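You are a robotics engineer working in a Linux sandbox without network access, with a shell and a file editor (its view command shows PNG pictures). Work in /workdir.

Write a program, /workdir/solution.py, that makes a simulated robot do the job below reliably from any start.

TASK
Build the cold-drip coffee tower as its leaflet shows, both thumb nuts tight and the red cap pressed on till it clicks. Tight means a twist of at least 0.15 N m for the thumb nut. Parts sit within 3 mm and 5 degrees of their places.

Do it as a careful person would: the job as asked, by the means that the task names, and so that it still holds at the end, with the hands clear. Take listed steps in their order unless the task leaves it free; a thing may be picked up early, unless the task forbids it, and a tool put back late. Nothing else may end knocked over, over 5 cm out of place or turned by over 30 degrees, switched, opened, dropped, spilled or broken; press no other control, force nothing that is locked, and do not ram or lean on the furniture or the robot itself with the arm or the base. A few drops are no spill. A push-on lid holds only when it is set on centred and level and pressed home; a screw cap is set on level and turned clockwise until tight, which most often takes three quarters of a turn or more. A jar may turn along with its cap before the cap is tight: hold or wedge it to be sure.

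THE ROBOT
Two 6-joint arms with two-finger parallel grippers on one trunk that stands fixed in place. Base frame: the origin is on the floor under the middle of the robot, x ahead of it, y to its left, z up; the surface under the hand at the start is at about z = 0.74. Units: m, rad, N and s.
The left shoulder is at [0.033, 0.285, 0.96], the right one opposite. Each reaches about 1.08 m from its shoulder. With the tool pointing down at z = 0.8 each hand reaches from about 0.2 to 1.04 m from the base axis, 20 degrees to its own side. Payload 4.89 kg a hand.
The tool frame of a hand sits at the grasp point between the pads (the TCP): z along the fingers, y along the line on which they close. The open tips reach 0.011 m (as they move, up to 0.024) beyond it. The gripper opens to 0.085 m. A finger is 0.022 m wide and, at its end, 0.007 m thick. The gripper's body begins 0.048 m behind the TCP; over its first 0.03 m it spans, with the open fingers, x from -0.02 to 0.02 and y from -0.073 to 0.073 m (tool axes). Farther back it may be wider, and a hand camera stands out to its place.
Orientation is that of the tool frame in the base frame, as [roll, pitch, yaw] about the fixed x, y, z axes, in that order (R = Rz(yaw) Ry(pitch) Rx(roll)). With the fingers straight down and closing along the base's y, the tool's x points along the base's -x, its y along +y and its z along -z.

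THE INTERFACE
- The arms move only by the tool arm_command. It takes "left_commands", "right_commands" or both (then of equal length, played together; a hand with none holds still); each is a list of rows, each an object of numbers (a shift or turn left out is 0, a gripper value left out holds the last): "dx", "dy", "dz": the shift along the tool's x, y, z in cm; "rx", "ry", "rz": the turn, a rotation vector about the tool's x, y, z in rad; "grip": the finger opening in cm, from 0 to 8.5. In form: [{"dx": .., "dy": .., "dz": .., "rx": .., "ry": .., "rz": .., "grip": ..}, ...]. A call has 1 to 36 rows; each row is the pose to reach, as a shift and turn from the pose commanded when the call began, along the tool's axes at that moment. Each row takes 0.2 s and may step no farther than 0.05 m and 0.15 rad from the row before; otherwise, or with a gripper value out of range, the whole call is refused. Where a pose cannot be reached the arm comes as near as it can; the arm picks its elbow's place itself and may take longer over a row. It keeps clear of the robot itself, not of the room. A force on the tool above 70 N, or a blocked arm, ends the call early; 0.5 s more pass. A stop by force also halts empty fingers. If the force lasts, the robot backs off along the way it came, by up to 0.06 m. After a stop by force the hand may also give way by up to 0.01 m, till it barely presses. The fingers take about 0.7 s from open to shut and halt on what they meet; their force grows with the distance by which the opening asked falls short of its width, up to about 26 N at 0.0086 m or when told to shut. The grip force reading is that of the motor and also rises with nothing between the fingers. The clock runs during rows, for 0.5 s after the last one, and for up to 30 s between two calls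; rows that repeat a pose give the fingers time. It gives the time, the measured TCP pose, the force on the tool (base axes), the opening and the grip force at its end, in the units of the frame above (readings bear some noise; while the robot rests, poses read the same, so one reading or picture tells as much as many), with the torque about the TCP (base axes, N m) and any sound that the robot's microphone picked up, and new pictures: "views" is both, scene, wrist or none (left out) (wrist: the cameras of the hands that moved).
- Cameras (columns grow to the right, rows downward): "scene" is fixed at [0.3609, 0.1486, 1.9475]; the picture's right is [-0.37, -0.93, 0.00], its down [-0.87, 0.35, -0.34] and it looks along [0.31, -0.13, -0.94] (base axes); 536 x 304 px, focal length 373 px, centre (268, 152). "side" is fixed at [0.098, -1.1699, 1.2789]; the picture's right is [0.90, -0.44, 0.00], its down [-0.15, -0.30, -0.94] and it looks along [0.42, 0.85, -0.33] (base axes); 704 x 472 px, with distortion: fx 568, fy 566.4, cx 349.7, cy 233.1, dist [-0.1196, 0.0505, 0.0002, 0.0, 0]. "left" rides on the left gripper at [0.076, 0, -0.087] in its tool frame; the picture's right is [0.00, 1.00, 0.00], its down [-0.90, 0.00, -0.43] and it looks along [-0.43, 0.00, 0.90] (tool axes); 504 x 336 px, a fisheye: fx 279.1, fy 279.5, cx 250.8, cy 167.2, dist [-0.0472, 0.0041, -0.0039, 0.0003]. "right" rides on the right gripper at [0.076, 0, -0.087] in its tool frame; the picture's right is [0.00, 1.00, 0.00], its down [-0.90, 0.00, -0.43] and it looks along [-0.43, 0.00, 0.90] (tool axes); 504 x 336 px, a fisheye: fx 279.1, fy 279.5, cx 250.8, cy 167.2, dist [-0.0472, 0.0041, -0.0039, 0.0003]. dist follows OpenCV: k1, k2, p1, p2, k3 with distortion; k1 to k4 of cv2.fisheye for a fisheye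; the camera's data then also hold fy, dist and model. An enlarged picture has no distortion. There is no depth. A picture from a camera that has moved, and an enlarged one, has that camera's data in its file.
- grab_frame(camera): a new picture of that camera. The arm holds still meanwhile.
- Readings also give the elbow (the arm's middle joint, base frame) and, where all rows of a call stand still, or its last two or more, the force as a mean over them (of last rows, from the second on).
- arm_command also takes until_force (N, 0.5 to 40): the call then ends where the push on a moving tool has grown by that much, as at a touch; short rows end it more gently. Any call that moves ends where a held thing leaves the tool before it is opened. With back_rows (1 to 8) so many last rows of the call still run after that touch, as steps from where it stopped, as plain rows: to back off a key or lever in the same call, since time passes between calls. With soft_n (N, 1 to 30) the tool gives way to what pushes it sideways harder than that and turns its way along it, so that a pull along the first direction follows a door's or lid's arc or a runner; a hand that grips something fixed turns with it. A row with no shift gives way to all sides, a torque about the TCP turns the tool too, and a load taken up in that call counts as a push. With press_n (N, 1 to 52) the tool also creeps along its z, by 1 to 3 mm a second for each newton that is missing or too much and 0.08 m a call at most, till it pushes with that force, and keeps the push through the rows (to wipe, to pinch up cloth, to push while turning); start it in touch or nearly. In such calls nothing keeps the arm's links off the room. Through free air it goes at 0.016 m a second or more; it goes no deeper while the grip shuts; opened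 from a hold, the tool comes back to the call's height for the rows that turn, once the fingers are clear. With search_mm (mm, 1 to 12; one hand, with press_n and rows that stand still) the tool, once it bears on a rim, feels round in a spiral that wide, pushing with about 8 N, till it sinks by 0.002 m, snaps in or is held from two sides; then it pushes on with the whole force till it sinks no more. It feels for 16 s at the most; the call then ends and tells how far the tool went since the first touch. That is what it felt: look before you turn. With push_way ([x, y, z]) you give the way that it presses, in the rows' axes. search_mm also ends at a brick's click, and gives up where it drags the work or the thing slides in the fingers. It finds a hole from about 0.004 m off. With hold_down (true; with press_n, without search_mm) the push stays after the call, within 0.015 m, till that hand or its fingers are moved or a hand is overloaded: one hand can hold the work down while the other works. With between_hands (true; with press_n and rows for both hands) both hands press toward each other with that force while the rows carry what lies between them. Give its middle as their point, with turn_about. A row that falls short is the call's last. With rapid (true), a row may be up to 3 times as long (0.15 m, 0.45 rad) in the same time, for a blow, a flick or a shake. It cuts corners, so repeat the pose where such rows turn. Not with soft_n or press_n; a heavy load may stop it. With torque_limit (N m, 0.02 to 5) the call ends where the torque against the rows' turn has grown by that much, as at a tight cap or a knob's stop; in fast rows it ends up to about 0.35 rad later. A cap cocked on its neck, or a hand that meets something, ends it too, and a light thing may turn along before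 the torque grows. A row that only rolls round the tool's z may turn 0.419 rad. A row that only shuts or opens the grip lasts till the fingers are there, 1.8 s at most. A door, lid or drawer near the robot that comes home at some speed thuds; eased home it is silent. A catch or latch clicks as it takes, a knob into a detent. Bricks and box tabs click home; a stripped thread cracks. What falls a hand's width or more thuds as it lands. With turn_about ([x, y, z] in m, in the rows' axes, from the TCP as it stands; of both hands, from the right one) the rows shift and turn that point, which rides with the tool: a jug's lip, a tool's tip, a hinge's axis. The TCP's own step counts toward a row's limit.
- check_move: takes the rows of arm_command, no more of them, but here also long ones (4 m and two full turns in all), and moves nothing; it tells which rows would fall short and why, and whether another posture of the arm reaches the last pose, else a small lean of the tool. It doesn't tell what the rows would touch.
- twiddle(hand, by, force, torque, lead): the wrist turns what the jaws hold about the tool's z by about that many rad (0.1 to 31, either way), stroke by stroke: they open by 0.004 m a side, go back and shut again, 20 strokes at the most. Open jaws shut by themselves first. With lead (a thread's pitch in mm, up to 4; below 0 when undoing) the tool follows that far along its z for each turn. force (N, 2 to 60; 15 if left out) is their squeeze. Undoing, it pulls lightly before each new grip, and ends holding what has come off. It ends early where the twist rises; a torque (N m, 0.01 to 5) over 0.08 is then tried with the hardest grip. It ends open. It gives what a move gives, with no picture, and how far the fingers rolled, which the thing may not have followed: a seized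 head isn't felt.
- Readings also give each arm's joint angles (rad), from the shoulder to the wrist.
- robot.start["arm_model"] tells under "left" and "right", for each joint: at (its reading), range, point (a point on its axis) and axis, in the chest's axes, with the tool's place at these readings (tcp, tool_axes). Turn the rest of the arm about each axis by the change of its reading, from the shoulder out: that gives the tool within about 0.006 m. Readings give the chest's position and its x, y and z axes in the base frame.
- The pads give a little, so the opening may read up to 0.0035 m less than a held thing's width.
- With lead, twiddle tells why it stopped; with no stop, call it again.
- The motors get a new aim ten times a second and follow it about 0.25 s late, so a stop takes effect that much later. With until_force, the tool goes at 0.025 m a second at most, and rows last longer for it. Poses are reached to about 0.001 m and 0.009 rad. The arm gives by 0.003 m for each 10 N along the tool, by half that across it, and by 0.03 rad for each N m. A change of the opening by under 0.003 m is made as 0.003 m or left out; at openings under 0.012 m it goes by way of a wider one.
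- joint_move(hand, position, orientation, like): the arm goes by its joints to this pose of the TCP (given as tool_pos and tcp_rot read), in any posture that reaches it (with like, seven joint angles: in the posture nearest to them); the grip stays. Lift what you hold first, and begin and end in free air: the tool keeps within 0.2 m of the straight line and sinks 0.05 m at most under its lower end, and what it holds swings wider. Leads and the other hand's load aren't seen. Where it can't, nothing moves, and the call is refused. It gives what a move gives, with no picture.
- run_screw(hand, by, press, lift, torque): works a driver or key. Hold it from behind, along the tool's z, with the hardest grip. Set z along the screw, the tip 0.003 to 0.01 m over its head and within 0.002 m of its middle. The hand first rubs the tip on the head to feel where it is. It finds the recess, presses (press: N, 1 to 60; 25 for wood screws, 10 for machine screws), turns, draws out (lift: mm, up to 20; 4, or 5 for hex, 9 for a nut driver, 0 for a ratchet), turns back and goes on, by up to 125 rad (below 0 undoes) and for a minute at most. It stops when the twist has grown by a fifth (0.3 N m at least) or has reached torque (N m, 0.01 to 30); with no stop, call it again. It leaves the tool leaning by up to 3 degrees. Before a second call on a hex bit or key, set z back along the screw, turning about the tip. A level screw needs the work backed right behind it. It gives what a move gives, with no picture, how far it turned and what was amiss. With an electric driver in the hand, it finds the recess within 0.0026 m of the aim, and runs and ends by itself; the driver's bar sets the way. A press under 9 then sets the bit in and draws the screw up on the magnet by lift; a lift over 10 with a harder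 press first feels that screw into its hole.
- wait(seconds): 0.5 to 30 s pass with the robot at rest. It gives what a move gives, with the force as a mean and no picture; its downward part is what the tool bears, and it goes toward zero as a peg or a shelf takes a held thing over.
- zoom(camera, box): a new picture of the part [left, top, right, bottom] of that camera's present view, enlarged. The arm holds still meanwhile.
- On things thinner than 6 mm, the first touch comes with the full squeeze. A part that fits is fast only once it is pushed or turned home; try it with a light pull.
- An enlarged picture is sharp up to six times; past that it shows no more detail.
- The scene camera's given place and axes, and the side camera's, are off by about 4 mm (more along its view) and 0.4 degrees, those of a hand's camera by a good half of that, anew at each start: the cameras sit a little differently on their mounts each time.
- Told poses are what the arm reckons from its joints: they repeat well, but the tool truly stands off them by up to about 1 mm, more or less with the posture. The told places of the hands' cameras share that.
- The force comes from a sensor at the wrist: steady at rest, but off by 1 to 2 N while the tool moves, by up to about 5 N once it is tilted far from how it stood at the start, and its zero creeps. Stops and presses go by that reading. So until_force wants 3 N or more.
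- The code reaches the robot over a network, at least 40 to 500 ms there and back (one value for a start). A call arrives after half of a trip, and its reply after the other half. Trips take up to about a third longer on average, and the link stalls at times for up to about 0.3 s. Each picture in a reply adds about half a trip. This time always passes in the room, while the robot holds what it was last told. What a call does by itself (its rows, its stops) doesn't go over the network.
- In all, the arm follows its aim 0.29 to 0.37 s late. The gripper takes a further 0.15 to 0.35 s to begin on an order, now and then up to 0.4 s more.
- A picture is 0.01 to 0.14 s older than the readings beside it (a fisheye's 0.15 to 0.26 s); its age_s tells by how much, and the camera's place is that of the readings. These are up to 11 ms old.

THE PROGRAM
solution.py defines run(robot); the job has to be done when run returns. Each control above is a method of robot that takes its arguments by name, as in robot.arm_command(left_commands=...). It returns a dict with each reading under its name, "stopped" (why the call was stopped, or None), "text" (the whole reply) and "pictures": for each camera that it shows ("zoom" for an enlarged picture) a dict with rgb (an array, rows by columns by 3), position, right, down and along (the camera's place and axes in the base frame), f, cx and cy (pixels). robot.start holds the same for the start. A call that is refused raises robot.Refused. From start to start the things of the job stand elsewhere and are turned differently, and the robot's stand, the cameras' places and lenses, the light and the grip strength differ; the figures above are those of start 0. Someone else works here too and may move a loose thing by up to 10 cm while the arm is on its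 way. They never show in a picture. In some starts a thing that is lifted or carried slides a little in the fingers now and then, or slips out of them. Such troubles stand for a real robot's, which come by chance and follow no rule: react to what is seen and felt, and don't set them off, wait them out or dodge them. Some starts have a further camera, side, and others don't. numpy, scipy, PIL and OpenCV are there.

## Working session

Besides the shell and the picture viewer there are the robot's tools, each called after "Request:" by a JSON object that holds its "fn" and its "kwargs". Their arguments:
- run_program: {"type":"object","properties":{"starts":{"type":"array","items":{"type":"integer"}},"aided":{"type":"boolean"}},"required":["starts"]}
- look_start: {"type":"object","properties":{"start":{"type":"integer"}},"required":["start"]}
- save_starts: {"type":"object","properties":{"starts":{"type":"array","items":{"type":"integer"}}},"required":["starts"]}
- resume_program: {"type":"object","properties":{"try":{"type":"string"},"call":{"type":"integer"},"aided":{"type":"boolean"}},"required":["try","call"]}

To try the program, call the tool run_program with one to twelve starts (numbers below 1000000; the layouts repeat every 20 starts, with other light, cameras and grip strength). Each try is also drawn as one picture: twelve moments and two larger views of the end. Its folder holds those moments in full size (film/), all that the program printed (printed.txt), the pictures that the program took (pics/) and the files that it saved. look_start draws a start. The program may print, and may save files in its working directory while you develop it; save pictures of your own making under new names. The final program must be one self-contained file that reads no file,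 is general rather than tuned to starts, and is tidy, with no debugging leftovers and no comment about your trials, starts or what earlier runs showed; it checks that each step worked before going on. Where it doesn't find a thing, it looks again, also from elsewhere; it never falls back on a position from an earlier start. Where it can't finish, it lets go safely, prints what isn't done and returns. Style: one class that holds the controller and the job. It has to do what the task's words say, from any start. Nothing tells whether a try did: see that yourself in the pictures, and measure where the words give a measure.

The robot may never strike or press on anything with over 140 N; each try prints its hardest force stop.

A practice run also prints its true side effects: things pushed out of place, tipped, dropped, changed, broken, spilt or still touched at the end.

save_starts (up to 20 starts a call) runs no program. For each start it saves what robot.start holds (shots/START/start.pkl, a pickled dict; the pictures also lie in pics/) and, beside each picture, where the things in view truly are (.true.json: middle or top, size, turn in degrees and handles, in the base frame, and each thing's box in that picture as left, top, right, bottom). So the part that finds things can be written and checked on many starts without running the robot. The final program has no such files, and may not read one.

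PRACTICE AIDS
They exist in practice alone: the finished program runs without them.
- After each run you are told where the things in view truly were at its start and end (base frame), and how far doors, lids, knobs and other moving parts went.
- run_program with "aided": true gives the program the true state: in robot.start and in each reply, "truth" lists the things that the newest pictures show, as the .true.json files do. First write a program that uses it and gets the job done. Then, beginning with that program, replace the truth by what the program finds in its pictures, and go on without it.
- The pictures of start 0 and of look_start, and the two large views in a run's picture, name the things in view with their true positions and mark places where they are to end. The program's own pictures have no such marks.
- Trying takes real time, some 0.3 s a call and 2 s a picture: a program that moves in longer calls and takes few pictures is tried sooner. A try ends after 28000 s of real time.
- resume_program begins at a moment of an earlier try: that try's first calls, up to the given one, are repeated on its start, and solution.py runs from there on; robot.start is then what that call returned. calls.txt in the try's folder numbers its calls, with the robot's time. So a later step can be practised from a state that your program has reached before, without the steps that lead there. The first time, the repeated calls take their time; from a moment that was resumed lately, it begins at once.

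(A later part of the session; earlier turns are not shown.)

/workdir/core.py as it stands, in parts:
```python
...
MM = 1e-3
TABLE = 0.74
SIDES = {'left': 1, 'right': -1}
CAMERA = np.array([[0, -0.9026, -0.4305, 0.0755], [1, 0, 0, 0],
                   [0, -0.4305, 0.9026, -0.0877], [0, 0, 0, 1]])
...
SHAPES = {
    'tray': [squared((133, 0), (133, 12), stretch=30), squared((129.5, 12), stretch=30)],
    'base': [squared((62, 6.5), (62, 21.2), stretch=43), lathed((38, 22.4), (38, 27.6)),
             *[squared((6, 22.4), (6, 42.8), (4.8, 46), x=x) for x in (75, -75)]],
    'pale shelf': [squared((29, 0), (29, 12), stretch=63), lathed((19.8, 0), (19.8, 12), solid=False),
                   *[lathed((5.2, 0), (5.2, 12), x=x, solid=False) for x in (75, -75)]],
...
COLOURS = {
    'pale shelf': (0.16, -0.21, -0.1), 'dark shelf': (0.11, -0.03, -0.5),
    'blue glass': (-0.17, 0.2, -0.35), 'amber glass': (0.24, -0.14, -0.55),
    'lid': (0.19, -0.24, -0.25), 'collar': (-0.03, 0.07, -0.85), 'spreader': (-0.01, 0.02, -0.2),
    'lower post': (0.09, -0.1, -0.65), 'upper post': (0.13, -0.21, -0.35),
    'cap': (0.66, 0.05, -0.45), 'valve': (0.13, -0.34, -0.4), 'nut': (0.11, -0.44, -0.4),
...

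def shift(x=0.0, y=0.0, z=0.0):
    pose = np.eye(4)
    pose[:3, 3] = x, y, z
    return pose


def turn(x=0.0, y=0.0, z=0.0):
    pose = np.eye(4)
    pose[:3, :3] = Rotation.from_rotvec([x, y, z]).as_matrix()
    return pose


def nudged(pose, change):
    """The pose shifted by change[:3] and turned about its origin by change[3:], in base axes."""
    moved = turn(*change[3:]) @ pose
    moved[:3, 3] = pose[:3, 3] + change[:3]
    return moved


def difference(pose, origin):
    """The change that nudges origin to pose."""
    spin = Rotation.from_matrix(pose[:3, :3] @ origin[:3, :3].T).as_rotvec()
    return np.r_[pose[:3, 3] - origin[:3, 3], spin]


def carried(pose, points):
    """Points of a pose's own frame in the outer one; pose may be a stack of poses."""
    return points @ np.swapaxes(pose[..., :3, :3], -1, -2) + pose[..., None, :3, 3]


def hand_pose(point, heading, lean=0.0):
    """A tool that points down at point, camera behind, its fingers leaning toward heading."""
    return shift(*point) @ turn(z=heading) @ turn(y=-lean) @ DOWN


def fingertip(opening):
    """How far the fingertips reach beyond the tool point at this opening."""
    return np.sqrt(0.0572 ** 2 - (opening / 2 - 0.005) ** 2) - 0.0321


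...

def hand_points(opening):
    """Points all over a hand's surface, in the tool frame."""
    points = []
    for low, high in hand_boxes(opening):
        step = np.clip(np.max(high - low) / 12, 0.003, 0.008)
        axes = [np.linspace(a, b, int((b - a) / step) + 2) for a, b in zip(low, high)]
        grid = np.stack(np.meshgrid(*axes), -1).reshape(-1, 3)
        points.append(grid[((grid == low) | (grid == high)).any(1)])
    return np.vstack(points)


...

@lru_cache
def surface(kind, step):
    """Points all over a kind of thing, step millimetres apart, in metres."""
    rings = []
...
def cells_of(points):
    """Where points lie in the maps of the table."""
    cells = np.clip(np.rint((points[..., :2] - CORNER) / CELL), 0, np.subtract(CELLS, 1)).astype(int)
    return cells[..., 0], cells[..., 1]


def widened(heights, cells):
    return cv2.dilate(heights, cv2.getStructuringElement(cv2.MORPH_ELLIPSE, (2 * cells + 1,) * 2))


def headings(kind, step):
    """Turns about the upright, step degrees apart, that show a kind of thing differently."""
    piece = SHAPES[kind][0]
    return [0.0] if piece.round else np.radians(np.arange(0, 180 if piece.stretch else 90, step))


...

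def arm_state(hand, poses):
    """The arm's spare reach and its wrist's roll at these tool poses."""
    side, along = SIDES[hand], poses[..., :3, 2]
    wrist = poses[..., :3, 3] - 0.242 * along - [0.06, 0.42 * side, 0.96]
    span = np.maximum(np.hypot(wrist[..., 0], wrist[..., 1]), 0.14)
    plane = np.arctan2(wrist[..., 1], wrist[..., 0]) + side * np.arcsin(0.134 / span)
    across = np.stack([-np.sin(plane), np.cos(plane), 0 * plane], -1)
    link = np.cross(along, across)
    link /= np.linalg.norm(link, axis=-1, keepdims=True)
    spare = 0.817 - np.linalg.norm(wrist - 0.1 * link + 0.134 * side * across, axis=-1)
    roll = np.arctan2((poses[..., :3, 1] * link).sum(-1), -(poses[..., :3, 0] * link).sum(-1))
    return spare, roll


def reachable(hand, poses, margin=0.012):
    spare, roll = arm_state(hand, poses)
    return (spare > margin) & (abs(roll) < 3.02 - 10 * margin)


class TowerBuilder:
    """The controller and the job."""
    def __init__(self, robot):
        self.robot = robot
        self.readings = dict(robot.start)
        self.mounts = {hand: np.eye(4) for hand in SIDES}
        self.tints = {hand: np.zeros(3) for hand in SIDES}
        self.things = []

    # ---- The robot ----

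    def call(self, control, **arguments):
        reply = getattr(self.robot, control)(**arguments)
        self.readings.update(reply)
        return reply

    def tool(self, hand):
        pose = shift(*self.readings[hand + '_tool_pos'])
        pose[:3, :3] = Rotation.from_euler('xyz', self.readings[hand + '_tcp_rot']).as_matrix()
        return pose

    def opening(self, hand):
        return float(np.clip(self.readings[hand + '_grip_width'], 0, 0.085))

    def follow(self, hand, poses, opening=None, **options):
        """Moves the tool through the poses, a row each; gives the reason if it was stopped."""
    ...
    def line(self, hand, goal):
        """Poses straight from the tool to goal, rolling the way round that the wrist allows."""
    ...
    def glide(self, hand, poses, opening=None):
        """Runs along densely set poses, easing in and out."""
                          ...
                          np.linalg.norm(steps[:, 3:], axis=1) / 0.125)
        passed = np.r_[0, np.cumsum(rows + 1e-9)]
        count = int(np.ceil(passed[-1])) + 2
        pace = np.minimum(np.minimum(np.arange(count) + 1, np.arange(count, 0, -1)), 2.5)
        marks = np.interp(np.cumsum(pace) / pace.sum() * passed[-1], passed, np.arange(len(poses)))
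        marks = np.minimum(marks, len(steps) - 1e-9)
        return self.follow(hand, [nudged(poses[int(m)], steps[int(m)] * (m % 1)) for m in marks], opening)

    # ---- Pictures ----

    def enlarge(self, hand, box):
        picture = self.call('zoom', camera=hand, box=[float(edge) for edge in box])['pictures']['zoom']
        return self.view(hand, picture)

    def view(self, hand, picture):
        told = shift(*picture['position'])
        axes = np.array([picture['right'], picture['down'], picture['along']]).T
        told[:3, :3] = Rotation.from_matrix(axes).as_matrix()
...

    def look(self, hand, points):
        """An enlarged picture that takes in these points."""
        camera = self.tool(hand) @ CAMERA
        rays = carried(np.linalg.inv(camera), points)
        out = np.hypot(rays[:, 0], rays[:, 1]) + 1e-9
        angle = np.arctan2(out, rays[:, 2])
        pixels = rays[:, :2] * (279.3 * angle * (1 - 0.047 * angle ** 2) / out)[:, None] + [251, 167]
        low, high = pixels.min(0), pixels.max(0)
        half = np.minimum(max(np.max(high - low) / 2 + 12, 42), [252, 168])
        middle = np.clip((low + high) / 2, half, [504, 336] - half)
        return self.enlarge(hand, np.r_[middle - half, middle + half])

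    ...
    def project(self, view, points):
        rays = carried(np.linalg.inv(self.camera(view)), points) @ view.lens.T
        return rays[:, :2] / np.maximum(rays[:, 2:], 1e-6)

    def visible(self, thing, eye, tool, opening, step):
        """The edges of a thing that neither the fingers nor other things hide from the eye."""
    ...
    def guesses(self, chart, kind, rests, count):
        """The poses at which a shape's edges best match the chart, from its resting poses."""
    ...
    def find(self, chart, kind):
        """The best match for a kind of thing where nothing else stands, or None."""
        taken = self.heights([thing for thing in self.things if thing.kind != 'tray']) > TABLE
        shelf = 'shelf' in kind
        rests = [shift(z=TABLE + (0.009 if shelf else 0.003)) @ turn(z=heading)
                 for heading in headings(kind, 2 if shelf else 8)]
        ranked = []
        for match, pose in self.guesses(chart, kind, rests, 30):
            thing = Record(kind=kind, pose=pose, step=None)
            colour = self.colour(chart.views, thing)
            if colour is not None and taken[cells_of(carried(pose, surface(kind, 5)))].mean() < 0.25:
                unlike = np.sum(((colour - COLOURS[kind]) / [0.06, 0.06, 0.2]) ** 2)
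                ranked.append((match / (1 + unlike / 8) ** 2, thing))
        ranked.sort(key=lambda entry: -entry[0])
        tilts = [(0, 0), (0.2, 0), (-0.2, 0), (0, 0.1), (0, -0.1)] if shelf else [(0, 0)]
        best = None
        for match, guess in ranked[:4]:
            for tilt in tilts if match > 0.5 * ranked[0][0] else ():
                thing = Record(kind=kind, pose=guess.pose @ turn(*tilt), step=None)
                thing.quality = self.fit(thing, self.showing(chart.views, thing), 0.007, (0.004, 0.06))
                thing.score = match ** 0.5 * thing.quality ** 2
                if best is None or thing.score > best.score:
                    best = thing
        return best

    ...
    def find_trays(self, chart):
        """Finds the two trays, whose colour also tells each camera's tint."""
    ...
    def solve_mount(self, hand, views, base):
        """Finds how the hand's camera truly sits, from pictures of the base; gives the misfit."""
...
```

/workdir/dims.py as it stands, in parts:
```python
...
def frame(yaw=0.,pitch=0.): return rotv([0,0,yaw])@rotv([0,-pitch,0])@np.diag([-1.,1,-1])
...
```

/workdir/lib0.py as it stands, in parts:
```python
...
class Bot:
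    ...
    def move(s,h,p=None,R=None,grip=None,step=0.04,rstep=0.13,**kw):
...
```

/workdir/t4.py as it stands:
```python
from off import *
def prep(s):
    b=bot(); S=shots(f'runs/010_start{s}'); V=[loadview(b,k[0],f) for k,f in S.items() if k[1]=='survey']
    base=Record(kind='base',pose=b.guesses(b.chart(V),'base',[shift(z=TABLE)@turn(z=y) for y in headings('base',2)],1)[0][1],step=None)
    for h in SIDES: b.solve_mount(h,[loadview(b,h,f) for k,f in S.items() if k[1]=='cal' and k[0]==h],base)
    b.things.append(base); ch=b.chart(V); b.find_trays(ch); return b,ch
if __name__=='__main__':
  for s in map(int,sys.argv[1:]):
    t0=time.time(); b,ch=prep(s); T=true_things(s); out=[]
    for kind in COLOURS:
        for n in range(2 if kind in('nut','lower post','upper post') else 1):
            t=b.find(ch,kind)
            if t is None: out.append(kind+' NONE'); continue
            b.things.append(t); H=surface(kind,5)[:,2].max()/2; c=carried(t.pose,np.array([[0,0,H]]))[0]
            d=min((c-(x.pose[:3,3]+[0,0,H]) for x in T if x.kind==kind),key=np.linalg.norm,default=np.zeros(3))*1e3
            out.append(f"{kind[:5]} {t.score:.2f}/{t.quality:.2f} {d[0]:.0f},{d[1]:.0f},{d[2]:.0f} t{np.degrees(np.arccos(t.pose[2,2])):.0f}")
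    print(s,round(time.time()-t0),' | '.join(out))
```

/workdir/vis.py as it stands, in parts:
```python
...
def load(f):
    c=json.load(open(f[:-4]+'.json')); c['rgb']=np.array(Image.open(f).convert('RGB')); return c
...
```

View /workdir/pics/a.png

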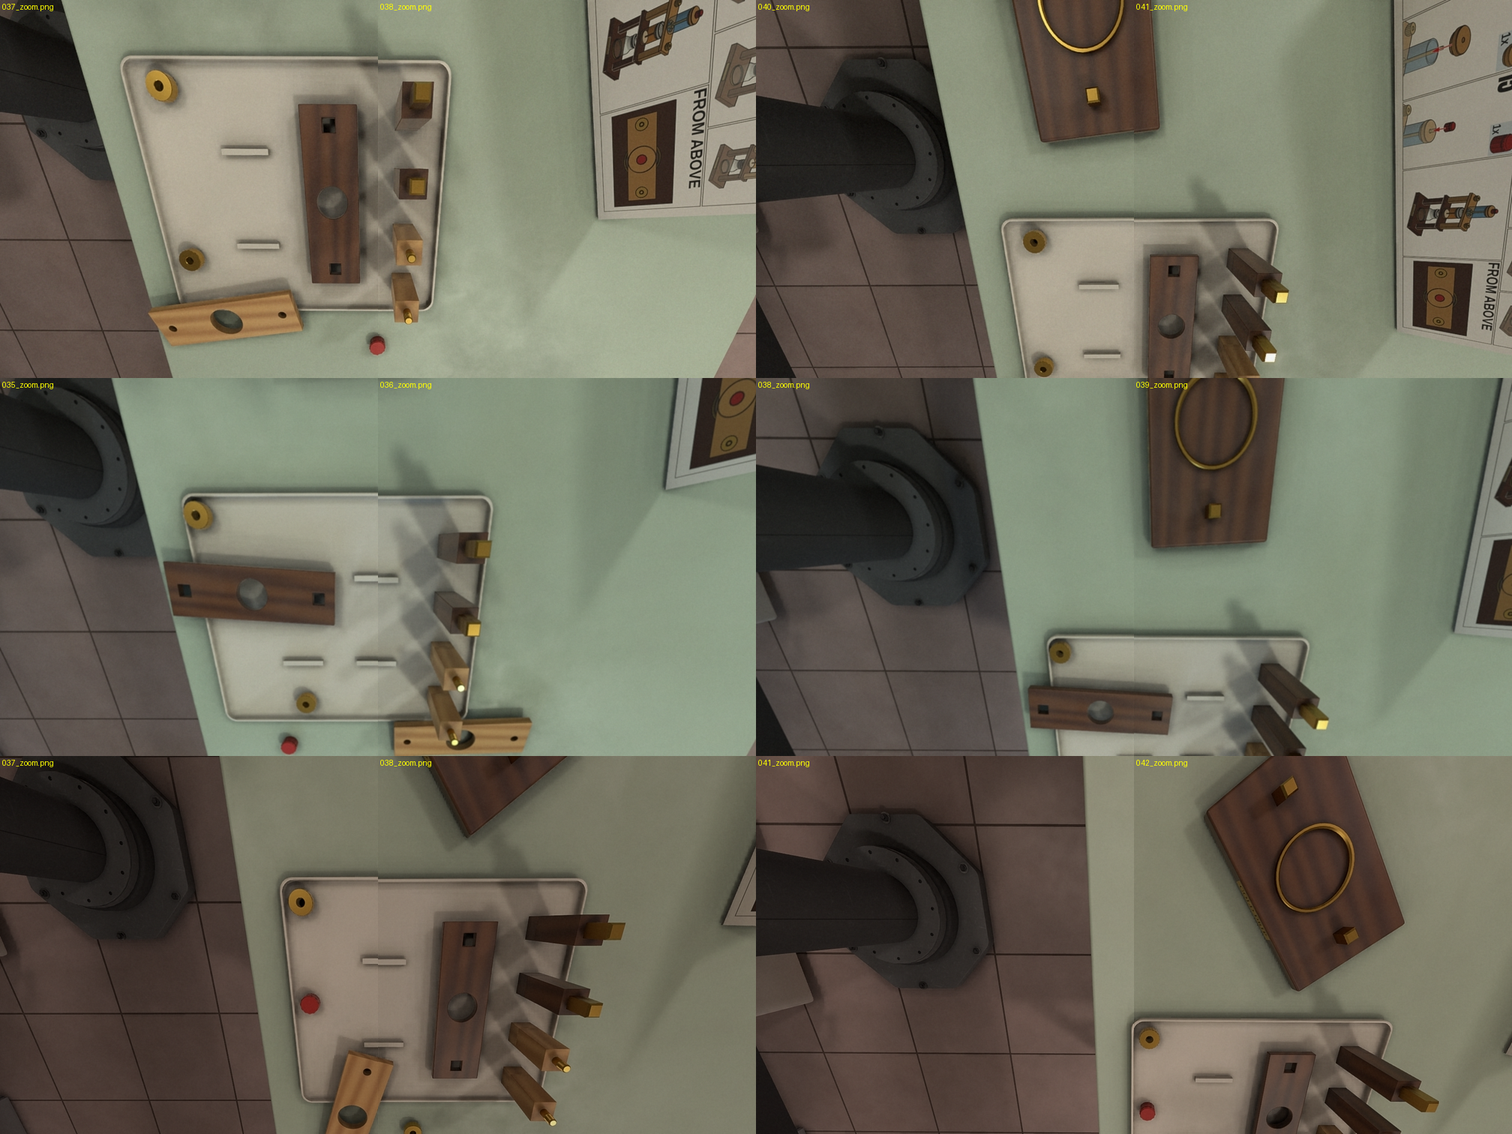

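```bash
cd /workdir && cp core.py core_v0.py && python - <<'E'
s=open('core.py').read()

s=s.replace('''

def shift(x=0.0, y=0.0, z=0.0):''','''

# The width between the fingers, and the heights of the fingertips, the preferred one first.
GRIPS = {
    'pale shelf': (58, 2, 5), 'dark shelf': (58, 2, 5), 'blue glass': (56, 77), 'amber glass': (56, 63),
    'lid': (58, 9.5), 'collar': (50, 9.5), 'spreader': (56, 9.5), 'lower post': (24, 86),
    'upper post': (24, 78), 'cap': (20, 5, 9.5), 'valve': (8, 112), 'nut': (25, 5, 9.5),
    'filter': (13, 47), 'carafe': (48, 66.5),
}

# The leaflet: the part, the hand, its place along the base, its foot's height, the steps it sits on.
STEPS = [Record(kind=kind, hand=hand, x=x * MM, z=z * MM, on=on) for kind, hand, x, z, *on in [
    ('base', None, 0, 0), ('carafe', 'left', 0, 22, 0), ('collar', 'left', 0, 94, 1),
    ('lower post', 'right', 75, 22, 0), ('lower post', 'right', -75, 22, 0),
    ('dark shelf', 'right', 0, 130, 3, 4), ('amber glass', 'left', 0, 119.7, 5),
    ('filter', 'left', 0, 145.7, 6), ('spreader', 'left', 0, 200.7, 6),
    ('upper post', 'right', 75, 142, 3), ('upper post', 'right', -75, 142, 4),
    ('pale shelf', 'right', 0, 243.5, 9, 10), ('nut', 'right', 75, 255.5, 9), ('nut', 'right', -75, 255.5, 10),
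    ('blue glass', 'left', 0, 233, 11), ('valve', 'left', 0, 231, 14), ('lid', 'left', 0, 327.5, 14, 15),
    ('cap', 'right', 0, 350, 15)]]


def shift(x=0.0, y=0.0, z=0.0):''',1)

s=s.replace('''def hand_points(opening):
    """Points all over a hand's surface, in the tool frame."""''','''@lru_cache
def hand_points(opening):
    """Points all over a hand's surface, in the tool frame."""''')

s=s.replace('''def headings(kind, step):''','''def headroom(heights, poses, points):
    """How far the points stay above a map of heights, for each pose that carries them."""
    points = carried(poses, points)
    return (points[..., 2] - heights[cells_of(points)]).min(-1)


def spins(kind):
    """The turns about its upright that leave a kind of thing looking the same."""
    piece = SHAPES[kind][0]
    count = 24 if piece.round else 2 if piece.stretch else 4
    return np.array([turn(z=2 * np.pi * i / count) for i in range(count)])


def grips(kind):
    """The ways to hold a kind of thing, the plainest first: cost, tool pose in its frame, opening."""
    width, *tips = np.array(GRIPS[kind]) * MM
    leans = [0] if kind in ('filter', 'nut', 'cap') else [0, -0.25, 0.25, -0.5, 0.5, -0.75]
    offsets = [0, 0.02, -0.02, 0.04, -0.04, 0.055, -0.055] if 'shelf' in kind else [0]
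    return sorted((Record(cost=4 * abs(lean) + 2 * lean + 60 * abs(offset) + rank + 2 * (gap < 0.01),
                          pose=hand_pose([offset, 0, tip + 0.011 * abs(lean)], 0, lean) @ shift(z=-fingertip(width)),
                          width=width, opening=width + gap)
                   for lean in leans for offset in offsets for rank, tip in enumerate(tips)
                   for gap in (0.014, 0.008)), key=lambda grip: grip.cost)


def headings(kind, step):''')

s=s.replace('''        self.things = []

''','''        self.things = []
        self.tower = []
        self.load = None

''',1)
s=s.replace('''        self.readings.update(reply)
        return reply
''','''        self.readings.update(reply)
        if self.load:
            self.load.part.pose = self.tool(self.load.hand) @ self.load.offset
        return reply
''',1)

s=s.replace('''    # ---- Pictures ----
''','''    def move(self, hand, goal, opening=None):
        return self.glide(hand, self.line(hand, goal), opening)

    def rise(self, hand, height):
        return self.move(hand, shift(z=height) @ self.tool(hand))

    def feel(self, hand, goal, step=0.004, force=4.5):
        """Goes straight to goal in short steps, but no farther than the first touch."""
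        start = self.tool(hand)
        way = difference(goal, start)
        count = int(max(np.linalg.norm(way[:3]) / step, np.linalg.norm(way[3:]) / 0.04)) + 1
        return self.follow(hand, [nudged(start, way * (i + 1) / count) for i in range(count)], until_force=force)

    def grip(self, hand, opening):
        self.follow(hand, [self.tool(hand)], opening)

    def bulk(self, hand, opening):
        """Points all over the hand and what it holds, in the tool frame."""
        points = hand_points(round(opening, 3))
        if self.load and self.load.hand == hand:
            return np.vstack([points, carried(self.load.offset, surface(self.load.part.kind, 4))])
        return points

    def obstacles(self, spared=None):
        """A map of the heights of all that stands on the table."""
        held = self.load and self.load.part
        return self.heights([thing for thing in self.things if thing is not spared and thing is not held])

    def travel(self, hand, goal, opening=None):
        """Takes the hand over everything to goal, or to a safe height above it."""
        heights = np.maximum(widened(self.obstacles(), 7), TABLE + 0.11) + 0.015
        points = self.bulk(hand, max(opening or 0, self.opening(hand)))
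        straight = self.line(hand, goal)
        count = np.arange(len(straight))
        inward = np.array([0.06, 0.42 * SIDES[hand]]) - straight[:, :2, 3]
        for bow in (0, 0.06, 0.12, 0.2):
            poses = straight.copy()
            poses[:, :2, 3] += inward * bow * np.sin(np.pi * count / count[-1])[:, None]
            safe = poses[:, 2, 3] - np.minimum(headroom(heights, poses, points), 0)
            crest = np.minimum(np.maximum.accumulate(safe), np.maximum.accumulate(safe[::-1])[::-1])
            poses[:, 2, 3] = (crest - 0.015 * np.maximum(abs(count - count[:, None]) - 2, 0)).max(1)
            if reachable(hand, poses[1:-1], 0.003).all():
                break
        climb, drop = poses[0, 2, 3] - straight[0, 2, 3], poses[-1, 2, 3] - safe[-1]
        stopped = climb > 0.002 and self.rise(hand, climb)
        return stopped or self.glide(hand, poses, opening) or (drop > 0.002 and self.rise(hand, -drop))

    def park(self, hand):
        goal = hand_pose([0.45, 0.45 * SIDES[hand], 1.1], 0)
        if np.linalg.norm(difference(self.tool(hand), goal)) > 0.03:
            self.travel(hand, goal, 0.085)

    # ---- Pictures ----
''',1)

s=s.replace('''    def look(self, hand, points):
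        """An enlarged picture that takes in these points."""
        camera = self.tool(hand) @ CAMERA
        rays = carried(np.linalg.inv(camera), points)
        out = np.hypot(rays[:, 0], rays[:, 1]) + 1e-9
        angle = np.arctan2(out, rays[:, 2])
        pixels = rays[:, :2] * (279.3 * angle * (1 - 0.047 * angle ** 2) / out)[:, None] + [251, 167]
        low, high = pixels.min(0), pixels.max(0)
''','''    def look(self, hand, *things):
        """An enlarged picture that takes in these things."""
        pixels = fisheye(self.tool(hand), np.vstack([carried(thing.pose, surface(thing.kind, 10)) for thing in things]))
        low, high = np.clip([pixels.min(0), pixels.max(0)], 0, [504, 336])
''')
s=s.replace('''def arm_state(hand, poses):''','''def fisheye(tool, points):
    """Roughly where the camera of a hand at this pose shows the points."""
    rays = carried(np.linalg.inv(tool @ CAMERA), points)
    out = np.hypot(rays[:, 0], rays[:, 1]) + 1e-9
    angle = np.arctan2(out, rays[:, 2])
    return rays[:, :2] * (279.3 * angle * (1 - 0.047 * angle ** 2) / out)[:, None] + [251, 167]


def arm_state(hand, poses):''')
s=s.replace(", step=None)",")")
s+='''
    def survey(self, hand):
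        """Pictures from above of the hand's side of the table and of its middle."""
        side, views = SIDES[hand], []
        for number in range(5):
            place = [0.76 if number % 2 else 0.66, 0.065 + side * 0.14 * (4 - number), 1.08]
            self.travel(hand, hand_pose(place, side * np.pi / 2))
            views += [self.enlarge(hand, [left, 0, left + 196, 196]) for left in (70, 238)]
        return views

    def calibrate(self, hand, base):
        """Looks at the base from four sides to learn how the hand's camera sits."""
        views, (x, y) = [], base.pose[:2, 3]
        outward = np.arctan2(y - 0.42 * SIDES[hand], x - 0.06)
        for height, roll in ((0.23, 0), (0.11, 0), (0.11, 2.1), (0.11, -2.1)):
            poses = [hand_pose([x, y, TABLE + 0.03], outward, lean) @ shift(z=-height) @ turn(z=roll)
                     for lean in np.arange(0, 0.8, 0.1)]
            self.travel(hand, poses[np.argmax(reachable(hand, np.array(poses)))])
            views.append(self.look(hand, base))
        self.rise(hand, 0.08)
        return self.solve_mount(hand, views, base) < 0.0006

    def find_parts(self, chart, hand):
        """Finds anew the parts that this hand has still to place."""
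        kinds = [step.kind for step in STEPS[len(self.tower):] if step.hand == hand]
        self.things = [thing for thing in self.things if thing.kind not in kinds or self.is_placed(thing)]
        for kind in sorted(kinds, key=list(COLOURS).index):
            part = self.find(chart, kind)
            if part and part.score > 0.1:
                self.things.append(part)

    def is_placed(self, thing):
        return any(thing is other for other in self.tower)

    def take_stock(self):
        """Finds the base, the trays and the parts, and sets up both cameras on the way."""
        self.things, self.tower, views = [], [], []
        for hand in SIDES:
            self.park(hand)
        for hand in SIDES:
            views += self.survey(hand)
            self.park(hand)
        rests = [shift(z=TABLE) @ turn(z=heading) for heading in headings('base', 2)]
        base = Record(kind='base', pose=self.guesses(self.chart(views), 'base', rests, 1)[0][1])
        for hand in SIDES:
            calibrated = self.calibrate(hand, base)
            self.park(hand)
            if not calibrated:
                return False
        self.things, self.tower = [base], [base]
        chart = self.chart(views)
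        self.find_trays(chart)
        for hand in SIDES:
            self.find_parts(chart, hand)
        return True

    # ---- Planning ----

    def seat(self, step):
        """Where the step's part belongs, going by the parts that it sits on."""
        along = step.x - np.mean([STEPS[i].x for i in step.on])
        spots = np.array([self.tower[i].pose @ [along, 0, step.z - STEPS[i].z, 1] for i in step.on])
        x, y = spots[0, :2] - spots[-1, :2] if 'shelf' in step.kind else self.tower[0].pose[:2, 0]
        return shift(*spots.mean(0)[:2], TABLE + step.z) @ turn(z=np.arctan2(y, x))

    def awkwardness(self, hand, poses, opening, maps, lift):
        """What speaks against each tool pose: things in the way, reach up to lift above it, roll."""
        points = hand_points(round(opening, 3))
        cost = sum(weight * np.clip(-headroom(heights, poses, points) / 0.003, 0, 1)
                   for weight, heights in zip((20, 4, 1.5, 0.5), maps))
        spare, roll = arm_state(hand, shift(z=lift) @ poses)
        fails = ~(reachable(hand, poses) & reachable(hand, shift(z=lift) @ poses, 0.004))
        return cost + 100 * fails + 0.15 * abs(roll) + 30 * np.maximum(0.04 - spare, 0)

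    def placing(self, step, held, opening, maps):
        """The best turn of the seat for a part that is held by this tool pose, and its cost."""
        seat = self.seat(step)
        entry = maps[0][cells_of(carried(seat, surface(step.kind, 5)))].max() - seat[2, 3]
        poses = seat @ spins(step.kind) @ held
        cost = self.awkwardness(step.hand, poses, opening, maps, entry + 0.02)
        ahead = shift(z=entry + 0.03) @ poses @ shift(x=-0.07)
        cost += 2 * ~reachable(step.hand, ahead) * ('shelf' not in step.kind)
        return cost.min(), spins(step.kind)[cost.argmin()]

    def maps(self, part):
        heights = self.obstacles(part)
        return [widened(heights, cells) for cells in (1, 2, 4, 7)]

    def plan(self, step, part):
        """The grip that suits both the part's place and its seat best; turns the part's frame to it."""
        maps, best = self.maps(part), Record(total=np.inf)
        poses = part.pose @ spins(part.kind)
        lift = max(TABLE + 0.13 - part.pose[2, 3], 0.03)
        for grip in grips(part.kind):
            if grip.cost < best.total - 0.3:
                cost = self.awkwardness(step.hand, poses @ grip.pose, grip.opening, maps, lift)
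                grip.total = grip.cost + cost.min() + self.placing(step, grip.pose, grip.width + 0.005, maps)[0]
                if grip.total < best.total:
                    best, part.pose = grip, poses[cost.argmin()]
        return best

    def outlook(self, hand, goal, things):
        """The tool pose near goal from which the camera sees most of the things past the load."""
        heights = widened(self.obstacles(), 7) + 0.02
        points, best, most = self.bulk(hand, self.opening(hand)), goal, 0
        for ahead in (0.04, 0.07, 0.095):
            for aside in (0, 0.06, -0.06):
                for above in (0.0, 0.04):
                    pose = goal @ shift(-ahead, aside)
                    pose[2, 3] = goal[2, 3]
                    pose = shift(z=above - min(headroom(heights, pose, points), 0)) @ pose
                    self.load.part.pose = pose @ self.load.offset
                    shown = [fisheye(pose, self.visible(thing, (pose @ CAMERA)[:3, 3], pose, self.opening(hand), 3)[0])
                             for thing in things]
                    count = min((abs(pixels - [252, 168]) < [240, 158]).all(1).sum() for pixels in shown)
                    score = count * (1 - 2 * np.hypot(ahead - 0.075, aside) - 2 * above) * reachable(hand, pose)
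                    if score > most:
                        best, most = pose, score
        self.load.part.pose = self.tool(hand) @ self.load.offset
        return best

    # ---- Handling ----

    def still_there(self, hand, part, views):
        """Looks at a part once more; refines its pose if it has not left its place."""
        before = part.pose
        views.append(self.look(hand, part))
        if self.fit(part, views[-1:], 0.007, (0.002, 0.03)) < 0.45:
            part.pose = before
            return False
        if np.linalg.norm(part.pose[:2, 3] - before[:2, 3]) > 0.003:
            del views[:-1]
        self.fit(part, views, 0.002, (0.002, 0.05))
        return True

    def pick(self, step, part):
        """Takes the part in the hand; tells whether that worked."""
        hand, views = step.hand, []
        grip = self.plan(step, part)
        if grip.total > 100 or self.travel(hand, part.pose @ grip.pose, grip.opening):
            return False
        depth = surface(part.kind, 5)[:, 2].max() - GRIPS[part.kind][1] * MM
        for above in (depth + 0.012, 0):
            if not self.still_there(hand, part, views):
                return False
            goal = shift(z=above) @ part.pose @ grip.pose
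            over = shift(z=self.tool(hand)[2, 3] - goal[2, 3]) @ goal
            self.move(hand, over)
            if over[2, 3] > goal[2, 3] and self.feel(hand, goal) and self.tool(hand)[2, 3] > goal[2, 3] + 0.003:
                return False
        if not self.still_there(hand, part, views):
            return False
        self.grip(hand, grip.width - 0.004 if part.kind == 'collar' else 0)
        if abs(self.opening(hand) - grip.width + 0.001) > 0.004:
            self.grip(hand, grip.opening)
            return False
        self.load = Record(hand=hand, part=part, width=grip.width, offset=np.linalg.inv(self.tool(hand)) @ part.pose)
        self.inspect()
        return True

    def inspect(self):
        """Measures how the part sits in the hand; tells whether it is still there."""
        hand, part = self.load.hand, self.load.part
        quality = self.fit(part, [self.look(hand, part)], 0.005, (0.002, 0.04))
        self.load.offset = np.linalg.inv(self.tool(hand)) @ part.pose
        return quality > 0.4 and self.opening(hand) > self.load.width - 0.006

    def release(self):
        hand, width = self.load.hand, self.load.width
        self.load = None
        self.grip(hand, width + 0.005)

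    def follow_tower(self, hand):
        """Measures the tower's topmost board and moves all that is built along with it."""
        board = [thing for thing in self.tower if SHAPES[thing.kind][0].stretch][-1]
        probe = Record(kind=board.kind, pose=board.pose)
        before = board.pose
        quality = self.fit(board, [self.look(hand, board)], 0.007, (0.001, 0.003))
        x, y, _, _, _, spin = difference(board.pose, before)
        board.pose = before
        if quality < 0.5:
            return False
        change = nudged(before, np.array([x, y, 0, 0, 0, spin])) @ np.linalg.inv(before)
        for thing in self.tower:
            thing.pose = change @ thing.pose
        return True

    def place(self, step):
        """Sets the part that the hand holds into its seat; tells whether it went home."""
        hand, part = step.hand, self.load.part
        members = [self.tower[i] for i in step.on]
        spin = self.placing(step, np.linalg.inv(self.load.offset), self.load.width + 0.005, self.maps(part))[1]

        def goal(above):
            return shift(z=above) @ self.seat(step) @ spin @ np.linalg.inv(self.load.offset)

        if self.travel(hand, self.outlook(hand, goal(0), members)) or not self.follow_tower(hand):
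            return False
        for member in members:
            self.fit(member, [self.look(hand, member)], 0.003, (0.001, 0.005))
        entry = -headroom(self.obstacles(), self.seat(step), surface(part.kind, 4))
        if self.travel(hand, goal(entry + 0.02)) or not self.inspect():
            return False
        for above in (0.008, 0.004):
            self.move(hand, goal(entry + above))
        self.feel(hand, goal(-0.005), 0.0025)
        return part.pose[2, 3] - self.seat(step)[2, 3] < 0.003

    def is_seated(self, step, part):
        """Looks whether the part has stayed in its seat."""
        seat = self.seat(step)
        self.rise(step.hand, 0.03)
        quality = self.fit(part, [self.look(step.hand, part)], 0.004, (0.002, 0.04))
        off = part.pose[:3, 3] - seat[:3, 3]
        return quality > 0.45 and np.linalg.norm(off) < 0.003 and part.pose[2, 2] > np.cos(0.07)

    def mount(self, step):
        """Does one step of the leaflet."""
        hand = step.hand
        self.park(next(other for other in SIDES if other != hand))
        for _ in range(4):
            loose = [thing for thing in self.things if thing.kind == step.kind and not self.is_placed(thing)]
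            part = min(loose, key=lambda thing: self.plan(step, thing).total, default=None)
            if part is None or not self.pick(step, part):
                self.find_parts(self.chart(self.survey(hand)), hand)
                continue
            if not any(self.place(step) for _ in range(2)):
                return False
            self.release()
            self.is_seated(step, part)
            self.tower.append(part)
            return True
        return False

    def build(self):
        if not self.tower and not any(self.take_stock() for _ in range(2)):
            return
        while len(self.tower) < len(STEPS) and self.mount(STEPS[len(self.tower)]):
            pass


def run(robot):
    TowerBuilder(robot).build()
'''
open('core.py','w').write(s)
E
cat > dev_tail.py <<'E'


# ---------------- development hooks ----------------
import time as _time, pickle as _pickle, base64 as _b64, zlib as _zlib, traceback as _tb
np.set_printoptions(precision=1, suppress=True, linewidth=220)
_RESUME = None
_STOP = 99
_NAMES = {'drip tower base': 'base', 'small carafe': 'carafe', 'drip collar': 'collar', 'amber grounds glass': 'amber glass', 'stone filter': 'filter', 'drip spreader': 'spreader', 'blue water glass': 'blue glass', 'drip valve': 'valve', 'tank lid': 'lid', 'thumb nut': 'nut'}
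def _d(a, b):
    d = difference(a, b); return '[%.1f %.1f %.1f|%.1f %.1f %.1f]' % (*(d[:3] * 1e3), *np.degrees(d[3:]))
def _p(a): return '(%.1f %.1f %.1f t%.1f)' % (*(a[:3, 3] * 1e3), np.degrees(np.arccos(min(1, abs(a[2, 2])))))
class _Stop(Exception): pass
class Dev(TowerBuilder):
    n = 0; depth = 0; quiet = 0; nov = 0; truth = {}; events = []
    def log(self, *a):
        print('%4d %5.0f ' % (self.n, self.readings.get('time', 0)) + ' ' * self.depth + ' '.join(str(x) for x in a), file=self.f, flush=True)
    def call(self, control, **k):
        self.n += 1
        r = super().call(control, **k)
        if r.get('truth'): self.truth = r['truth']
        hand = k.get('hand') or ('left' if 'left_commands' in k else 'right')
        if control != 'zoom':
            t = r['text']; snd = [l for l in t.split('\n') if 'sound' in l.lower() or 'heard' in l.lower() or 'microphone' in l.lower()]
            if r['stopped'] or control != 'arm_command' or len(k) > 1 or snd:
                self.log('CALL', control, {a: b for a, b in k.items() if 'commands' not in a}, 'stopped=', r['stopped'], _p(self.tool(hand)), 'F', np.array(r[hand + '_wrist_force']), 'T', r[hand + '_torque'], 'w %.1f' % (self.opening(hand) * 1e3), snd or '')
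            if control != 'arm_command' or 'search_mm' in k or 'press_n' in k: self.log('TEXT', ' / '.join(l for l in t.split('\n') if not l.startswith(('left_', 'right_', 'chest', 'time'))))
        return r
    def view(self, hand, picture):
        v = super().view(hand, picture); v.rgb = picture['rgb']; v.n = self.n; return v
    def fit(self, thing, views, reach, spread):
        before = thing.pose; q = super().fit(thing, views, reach, spread)
        if not self.quiet:
            tr = ''
            c = carried(thing.pose, np.array([[0, 0, surface(thing.kind, 5)[:, 2].max() / 2]]))[0]
            ds = [c - t['centre'] for t in self.truth if _NAMES.get(t['name'], t['name']) == thing.kind and 'centre' in t]
            if ds: tr = 'err %s' % (min(ds, key=np.linalg.norm) * 1e3)
            self.log('fit', thing.kind, [v.n for v in views], 'q%.2f' % q, _d(thing.pose, before), _p(thing.pose), tr)
            if len(views) == 1:
                v = views[0]; im = np.ascontiguousarray(v.rgb).copy(); eye = self.camera(v)[:3, 3]
                P, _ = self.visible(thing, eye, v.tool, v.opening, max(.8, 9 * np.linalg.norm(thing.pose[:3, 3] - eye) / v.lens[0, 0] / MM))
                if len(P):
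                    for u in np.clip(self.project(v, P), -50, 2000): cv2.circle(im, tuple(int(x) for x in u * 16), 12, (0, 255, 0), -1, cv2.LINE_AA, 4)
                cv2.imwrite('ov_%04d_%s.jpg' % (v.n, thing.kind.replace(' ', '')), im[..., ::-1], [cv2.IMWRITE_JPEG_QUALITY, 88])
                self.fits.append(dict(n=v.n, kind=thing.kind, pose=thing.pose, q=q, hand=v.hand, told=v.told, tool=v.tool, opening=v.opening, mount=self.mounts[v.hand], held=bool(self.load and self.load.part is thing), others=[(t.kind, t.pose) for t in self.things if t is not thing]))
        return q
    def mount(self, step):
        i = len(self.tower)
        _pickle.dump((self.n, {k: getattr(self, k) for k in ('mounts', 'tints', 'things', 'tower', 'load')}), open('state_%02d.pkl' % i, 'wb'))
        if i >= _STOP: raise _Stop
        self.log('=== STEP', i, step.kind)
        return super().mount(step)
def _wrap(name, quiet=False, show=None):
    inner = getattr(Dev, name, None)
    if inner is None: return
    def f(self, *a, **k):
        self.depth += 1; self.quiet += quiet
        try: r = inner(self, *a, **k)
        finally: self.depth -= 1; self.quiet -= quiet
        s = show(self, r, *a) if show else r
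        if s is not None: self.log(name, '->', s)
        if r is False: self.events.append('%s@%d/%d' % (name, len(self.tower), self.n))
        return r
    setattr(Dev, name, f)
_wrap('find', True, lambda s, r, c, k: (k, r and ('%.2f/%.2f' % (r.score, r.quality), _p(r.pose))))
_wrap('find_trays', True, lambda s, r, c: [_p(t.pose) for t in s.things])
_wrap('solve_mount', True, lambda s, r, h, v, b: (h, round(r * 1e3, 2), _d(s.mounts[h], np.eye(4)), _p(b.pose)))
_wrap('plan', False, lambda s, r, st, p: 'total %.1f cost %.1f grip %s open %.0f heading %.0f' % (r.total, r.cost, _p(r.pose), r.opening * 1e3, np.degrees(np.arctan2(p.pose[1, 0], p.pose[0, 0]))))
_wrap('outlook', False, lambda s, r, h, g, t: _d(r, g))
_wrap('travel', False, lambda s, r, h, g, *a: (r, _d(s.tool(h), g)) if r or np.hypot(*difference(s.tool(h), g)[:2]) > .004 else None)
_wrap('grip', False, lambda s, r, h, o: '%.1f asked %.1f force %s' % (s.opening(h) * 1e3, o * 1e3, s.readings[h + '_grasp_force']))
_wrap('inspect', False, lambda s, r: (r, s.load and _p(s.load.offset), s.load and np.degrees(s.load.offset[:2, 2])))
_wrap('place', False, lambda s, r, st: (r, s.load and _d(s.load.part.pose, s.seat(st))))
_wrap('is_seated', False, lambda s, r, st, p: (r, _d(p.pose, s.seat(st))))
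for _n in ('pick', 'follow_tower', 'calibrate', 'take_stock', 'tighten', 'press_cap', 'drag', 'insert'): _wrap(_n)
def run(robot):
    t0 = _time.time(); b = Dev(robot); b.f = open('log.txt', 'w'); b.fits = []; b.events = []
    if _RESUME:
        b.n, state = _pickle.loads(_zlib.decompress(_b64.b64decode(_RESUME))); b.__dict__.update(state)
    try: b.build()
    except _Stop: pass
    except Exception: print(_tb.format_exc()[-600:]); b.log(_tb.format_exc())
    _pickle.dump(b.fits, open('fits.pkl', 'wb'))
    _pickle.dump((b.n, {k: getattr(b, k) for k in ('mounts', 'tints', 'things', 'tower', 'load')}), open('state_end.pkl', 'wb'))
    print('steps', len(b.tower), 'real', round(_time.time() - t0), ' '.join(b.events))
E
cat > mk.py <<'E'
"""mk.py [stop=N] [resume=runs/X/state_NN.pkl] [tail=file]"""
import sys,pickle,base64,zlib
a=dict(x.split('=') for x in sys.argv[1:])
t=open('dev_tail.py').read()
if 'stop' in a: t=t.replace('_STOP = 99','_STOP = '+a['stop'])
if 'resume' in a:
    raw=open(a['resume'],'rb').read(); print('resume at call',pickle.loads(raw)[0])
    t=t.replace('_RESUME = None','_RESUME = '+repr(base64.b64encode(zlib.compress(raw))))
if 'tail' in a: t+=open(a['tail']).read()
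src=open('core.py').read()+t; compile(src,'solution.py','exec'); open('solution.py','w').write(src)
E
python mk.py stop=4 && python - <<'E'
import sys; sys.path.insert(0,'/workdir')
from t4 import *
import time
b,ch=prep(0); b.tower=[b.things[0]]
for h in SIDES: b.find_parts(ch,h)
for st in STEPS[1:]:
    t0=time.time()
    loose=[t for t in b.things if t.kind==st.kind and not b.is_placed(t)]
    p=min(loose,key=lambda t:b.plan(st,t).total); g=b.plan(st,p)
    print(st.kind,round(g.total,1),round(g.cost,1),g.pose[:3,3]*1e3,np.degrees(np.arctan2(p.pose[1,0],p.pose[0,0])).round(),round(time.time()-t0,1))
    p.pose=b.seat(st); b.tower.append(p)
E
```

```text
carafe 0.0 0 [ 0.    0.   88.35] 15.0 0.2
collar 0.0 0 [ 0.    0.   30.99] -0.0 0.1
lower post 0.3 0 [  0.     0.   110.67] 89.0 0.1
lower post 0.3 0 [  0.     0.   110.67] 89.0 0.1
dark shelf 0.9 0.5 [ 4.9   0.   23.96] 90.0 0.1
amber glass 0.0 0 [ 0.    0.   83.27] 15.0 0.1
filter 26.1 0 [ 0.    0.   72.08] 60.0 0.2
spreader 0.1 0 [ 0.    0.   29.77] 45.0 0.1
upper post 0.5 0 [  0.     0.   102.67] -89.0 0.1
upper post 0.1 0 [  0.     0.   102.67] 1.0 0.1
pale shelf 0.2 0 [ 0.    0.   21.82] 9.0 0.1
nut 1.3 1 [ 0.    0.   34.11] -0.0 0.3
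nut 1.0 1 [ 0.    0.   34.11] 15.0 0.2
blue glass 0.0 0 [ 0.    0.   97.27] 30.0 0.1
valve 0.0 0 [  0.     0.   137.09] -0.0 0.1
lid 0.0 0 [ 0.    0.   29.32] 15.0 0.1
cap 2.0 1 [ 0.    0.   34.38] -15.0 0.2
```

Request:
{"fn": "run_program", "kwargs": {"starts": [0,1], "aided": true}}

```text
start 0: the program ran to its end; ended at 236 s after 142 calls; force stops 0; side effects: none; picture: runs/011_start0/film.png
truly, at the start (base frame, m): drip tower base middle [0.616, 0.105, 0.763], turned -84.0 degrees; small carafe middle [0.784, 0.509, 0.784], turned 71.0 degrees; drip collar middle [0.56, 0.345, 0.753], turned -90.0 degrees; lower post middle [0.79, -0.13, 0.815], turned -90.0 degrees; upper post middle [0.79, -0.25, 0.805], turned -90.0 degrees; lower post middle [0.79, -0.19, 0.815], turned -90.0 degrees; upper post middle [0.79, -0.31, 0.805], turned -90.0 degrees; dark shelf middle [0.71, -0.215, 0.758], turned -90.0 degrees; pale shelf middle [0.568, -0.358, 0.756], turned 9.0 degrees; amber grounds glass middle [0.778, 0.385, 0.788], turned -90.0 degrees; stone filter middle [0.675, 0.487, 0.773], turned -90.0 degrees; drip spreader middle [0.574, 0.518, 0.755], turned -88.0 degrees; blue water glass middle [0.66, 0.568, 0.791], turned -95.0 degrees; drip valve middle [0.725, 0.32, 0.809], turned -90.0 degrees; tank lid middle [0.571, 0.438, 0.753], turned -88.0 degrees; thumb nut middle [0.546, -0.108, 0.752], turned 104.0 degrees
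truly, at the end (base frame, m): drip tower base middle [0.616, 0.105, 0.763], turned -84.0 degrees; small carafe middle [0.616, 0.105, 0.802], turned 32.0 degrees; drip collar middle [0.615, 0.106, 0.848], turned -114.0 degrees; lower post middle [0.608, 0.179, 0.833], turned -174.0 degrees; upper post middle [0.79, -0.25, 0.805], turned -90.0 degrees; lower post middle [0.79, -0.19, 0.815], turned -90.0 degrees; upper post middle [0.79, -0.31, 0.805], turned -90.0 degrees; dark shelf middle [0.71, -0.215, 0.758], turned -90.0 degrees; pale shelf middle [0.568, -0.358, 0.756], turned 9.0 degrees; amber grounds glass middle [0.778, 0.385, 0.788], turned -90.0 degrees; stone filter middle [0.675, 0.487, 0.773], turned -90.0 degrees; drip spreader middle [0.574, 0.518, 0.755], turned -88.0 degrees; blue water glass middle [0.66, 0.568, 0.791], turned -95.0 degrees; drip valve middle [0.725, 0.32, 0.809], turned -90.0 degrees; tank lid middle [0.571, 0.438, 0.753], turned -88.0 degrees; thumb nut middle [0.546, -0.108, 0.752], turned 104.0 degrees
steps 4 real 219 is_seated@2/110

start 1: the program ran to its end; ended at 214 s after 137 calls; force stops 0; side effects: none; picture: runs/011_start1/film.png
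truly, at the start (base frame, m): drip tower base middle [0.663, -0.007, 0.763], turned -106.0 degrees; small carafe middle [0.775, 0.387, 0.784], turned -90.0 degrees; drip collar middle [0.56, 0.245, 0.753], turned -90.0 degrees; lower post middle [0.792, -0.238, 0.815], turned -91.0 degrees; upper post middle [0.79, -0.358, 0.805], turned -91.0 degrees; lower post middle [0.791, -0.298, 0.815], turned -91.0 degrees; upper post middle [0.789, -0.418, 0.805], turned -91.0 degrees; dark shelf middle [0.715, -0.423, 0.759], turned 85.0 degrees; pale shelf middle [0.618, -0.32, 0.758], turned -91.0 degrees; amber grounds glass middle [0.778, 0.285, 0.788], turned -90.0 degrees; stone filter middle [0.672, 0.363, 0.773], turned 44.0 degrees; drip spreader middle [0.585, 0.357, 0.754], turned 51.0 degrees; blue water glass middle [0.647, 0.252, 0.795], turned -127.0 degrees; drip valve middle [0.725, 0.22, 0.809], turned -90.0 degrees; tank lid middle [0.606, 0.472, 0.752], turned 142.0 degrees; thumb nut middle [0.556, -0.207, 0.752], turned 27.0 degrees
truly, at the end (base frame, m): drip tower base middle [0.663, -0.007, 0.763], turned -106.0 degrees; small carafe middle [0.663, -0.007, 0.802], turned -132.0 degrees; drip collar middle [0.662, -0.007, 0.848], turned -121.0 degrees; lower post middle [0.757, -0.134, 0.757], turned -148.0 degrees; upper post middle [0.79, -0.358, 0.805], turned -91.0 degrees; lower post middle [0.791, -0.298, 0.815], turned -91.0 degrees; upper post middle [0.789, -0.418, 0.805], turned -91.0 degrees; dark shelf middle [0.715, -0.423, 0.759], turned 85.0 degrees; pale shelf middle [0.618, -0.32, 0.758], turned -91.0 degrees; amber grounds glass middle [0.778, 0.285, 0.788], turned -90.0 degrees; stone filter middle [0.672, 0.363, 0.773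], turned 44.0 degrees; drip spreader middle [0.585, 0.357, 0.754], turned 51.0 degrees; blue water glass middle [0.647, 0.252, 0.795], turned -127.0 degrees; drip valve middle [0.725, 0.22, 0.809], turned -90.0 degrees; tank lid middle [0.606, 0.472, 0.752], turned 142.0 degrees; thumb nut middle [0.556, -0.207, 0.752], turned 27.0 degrees
steps 3 real 203 is_seated@2/118 place@3/132 inspect@3/137 place@3/137
```

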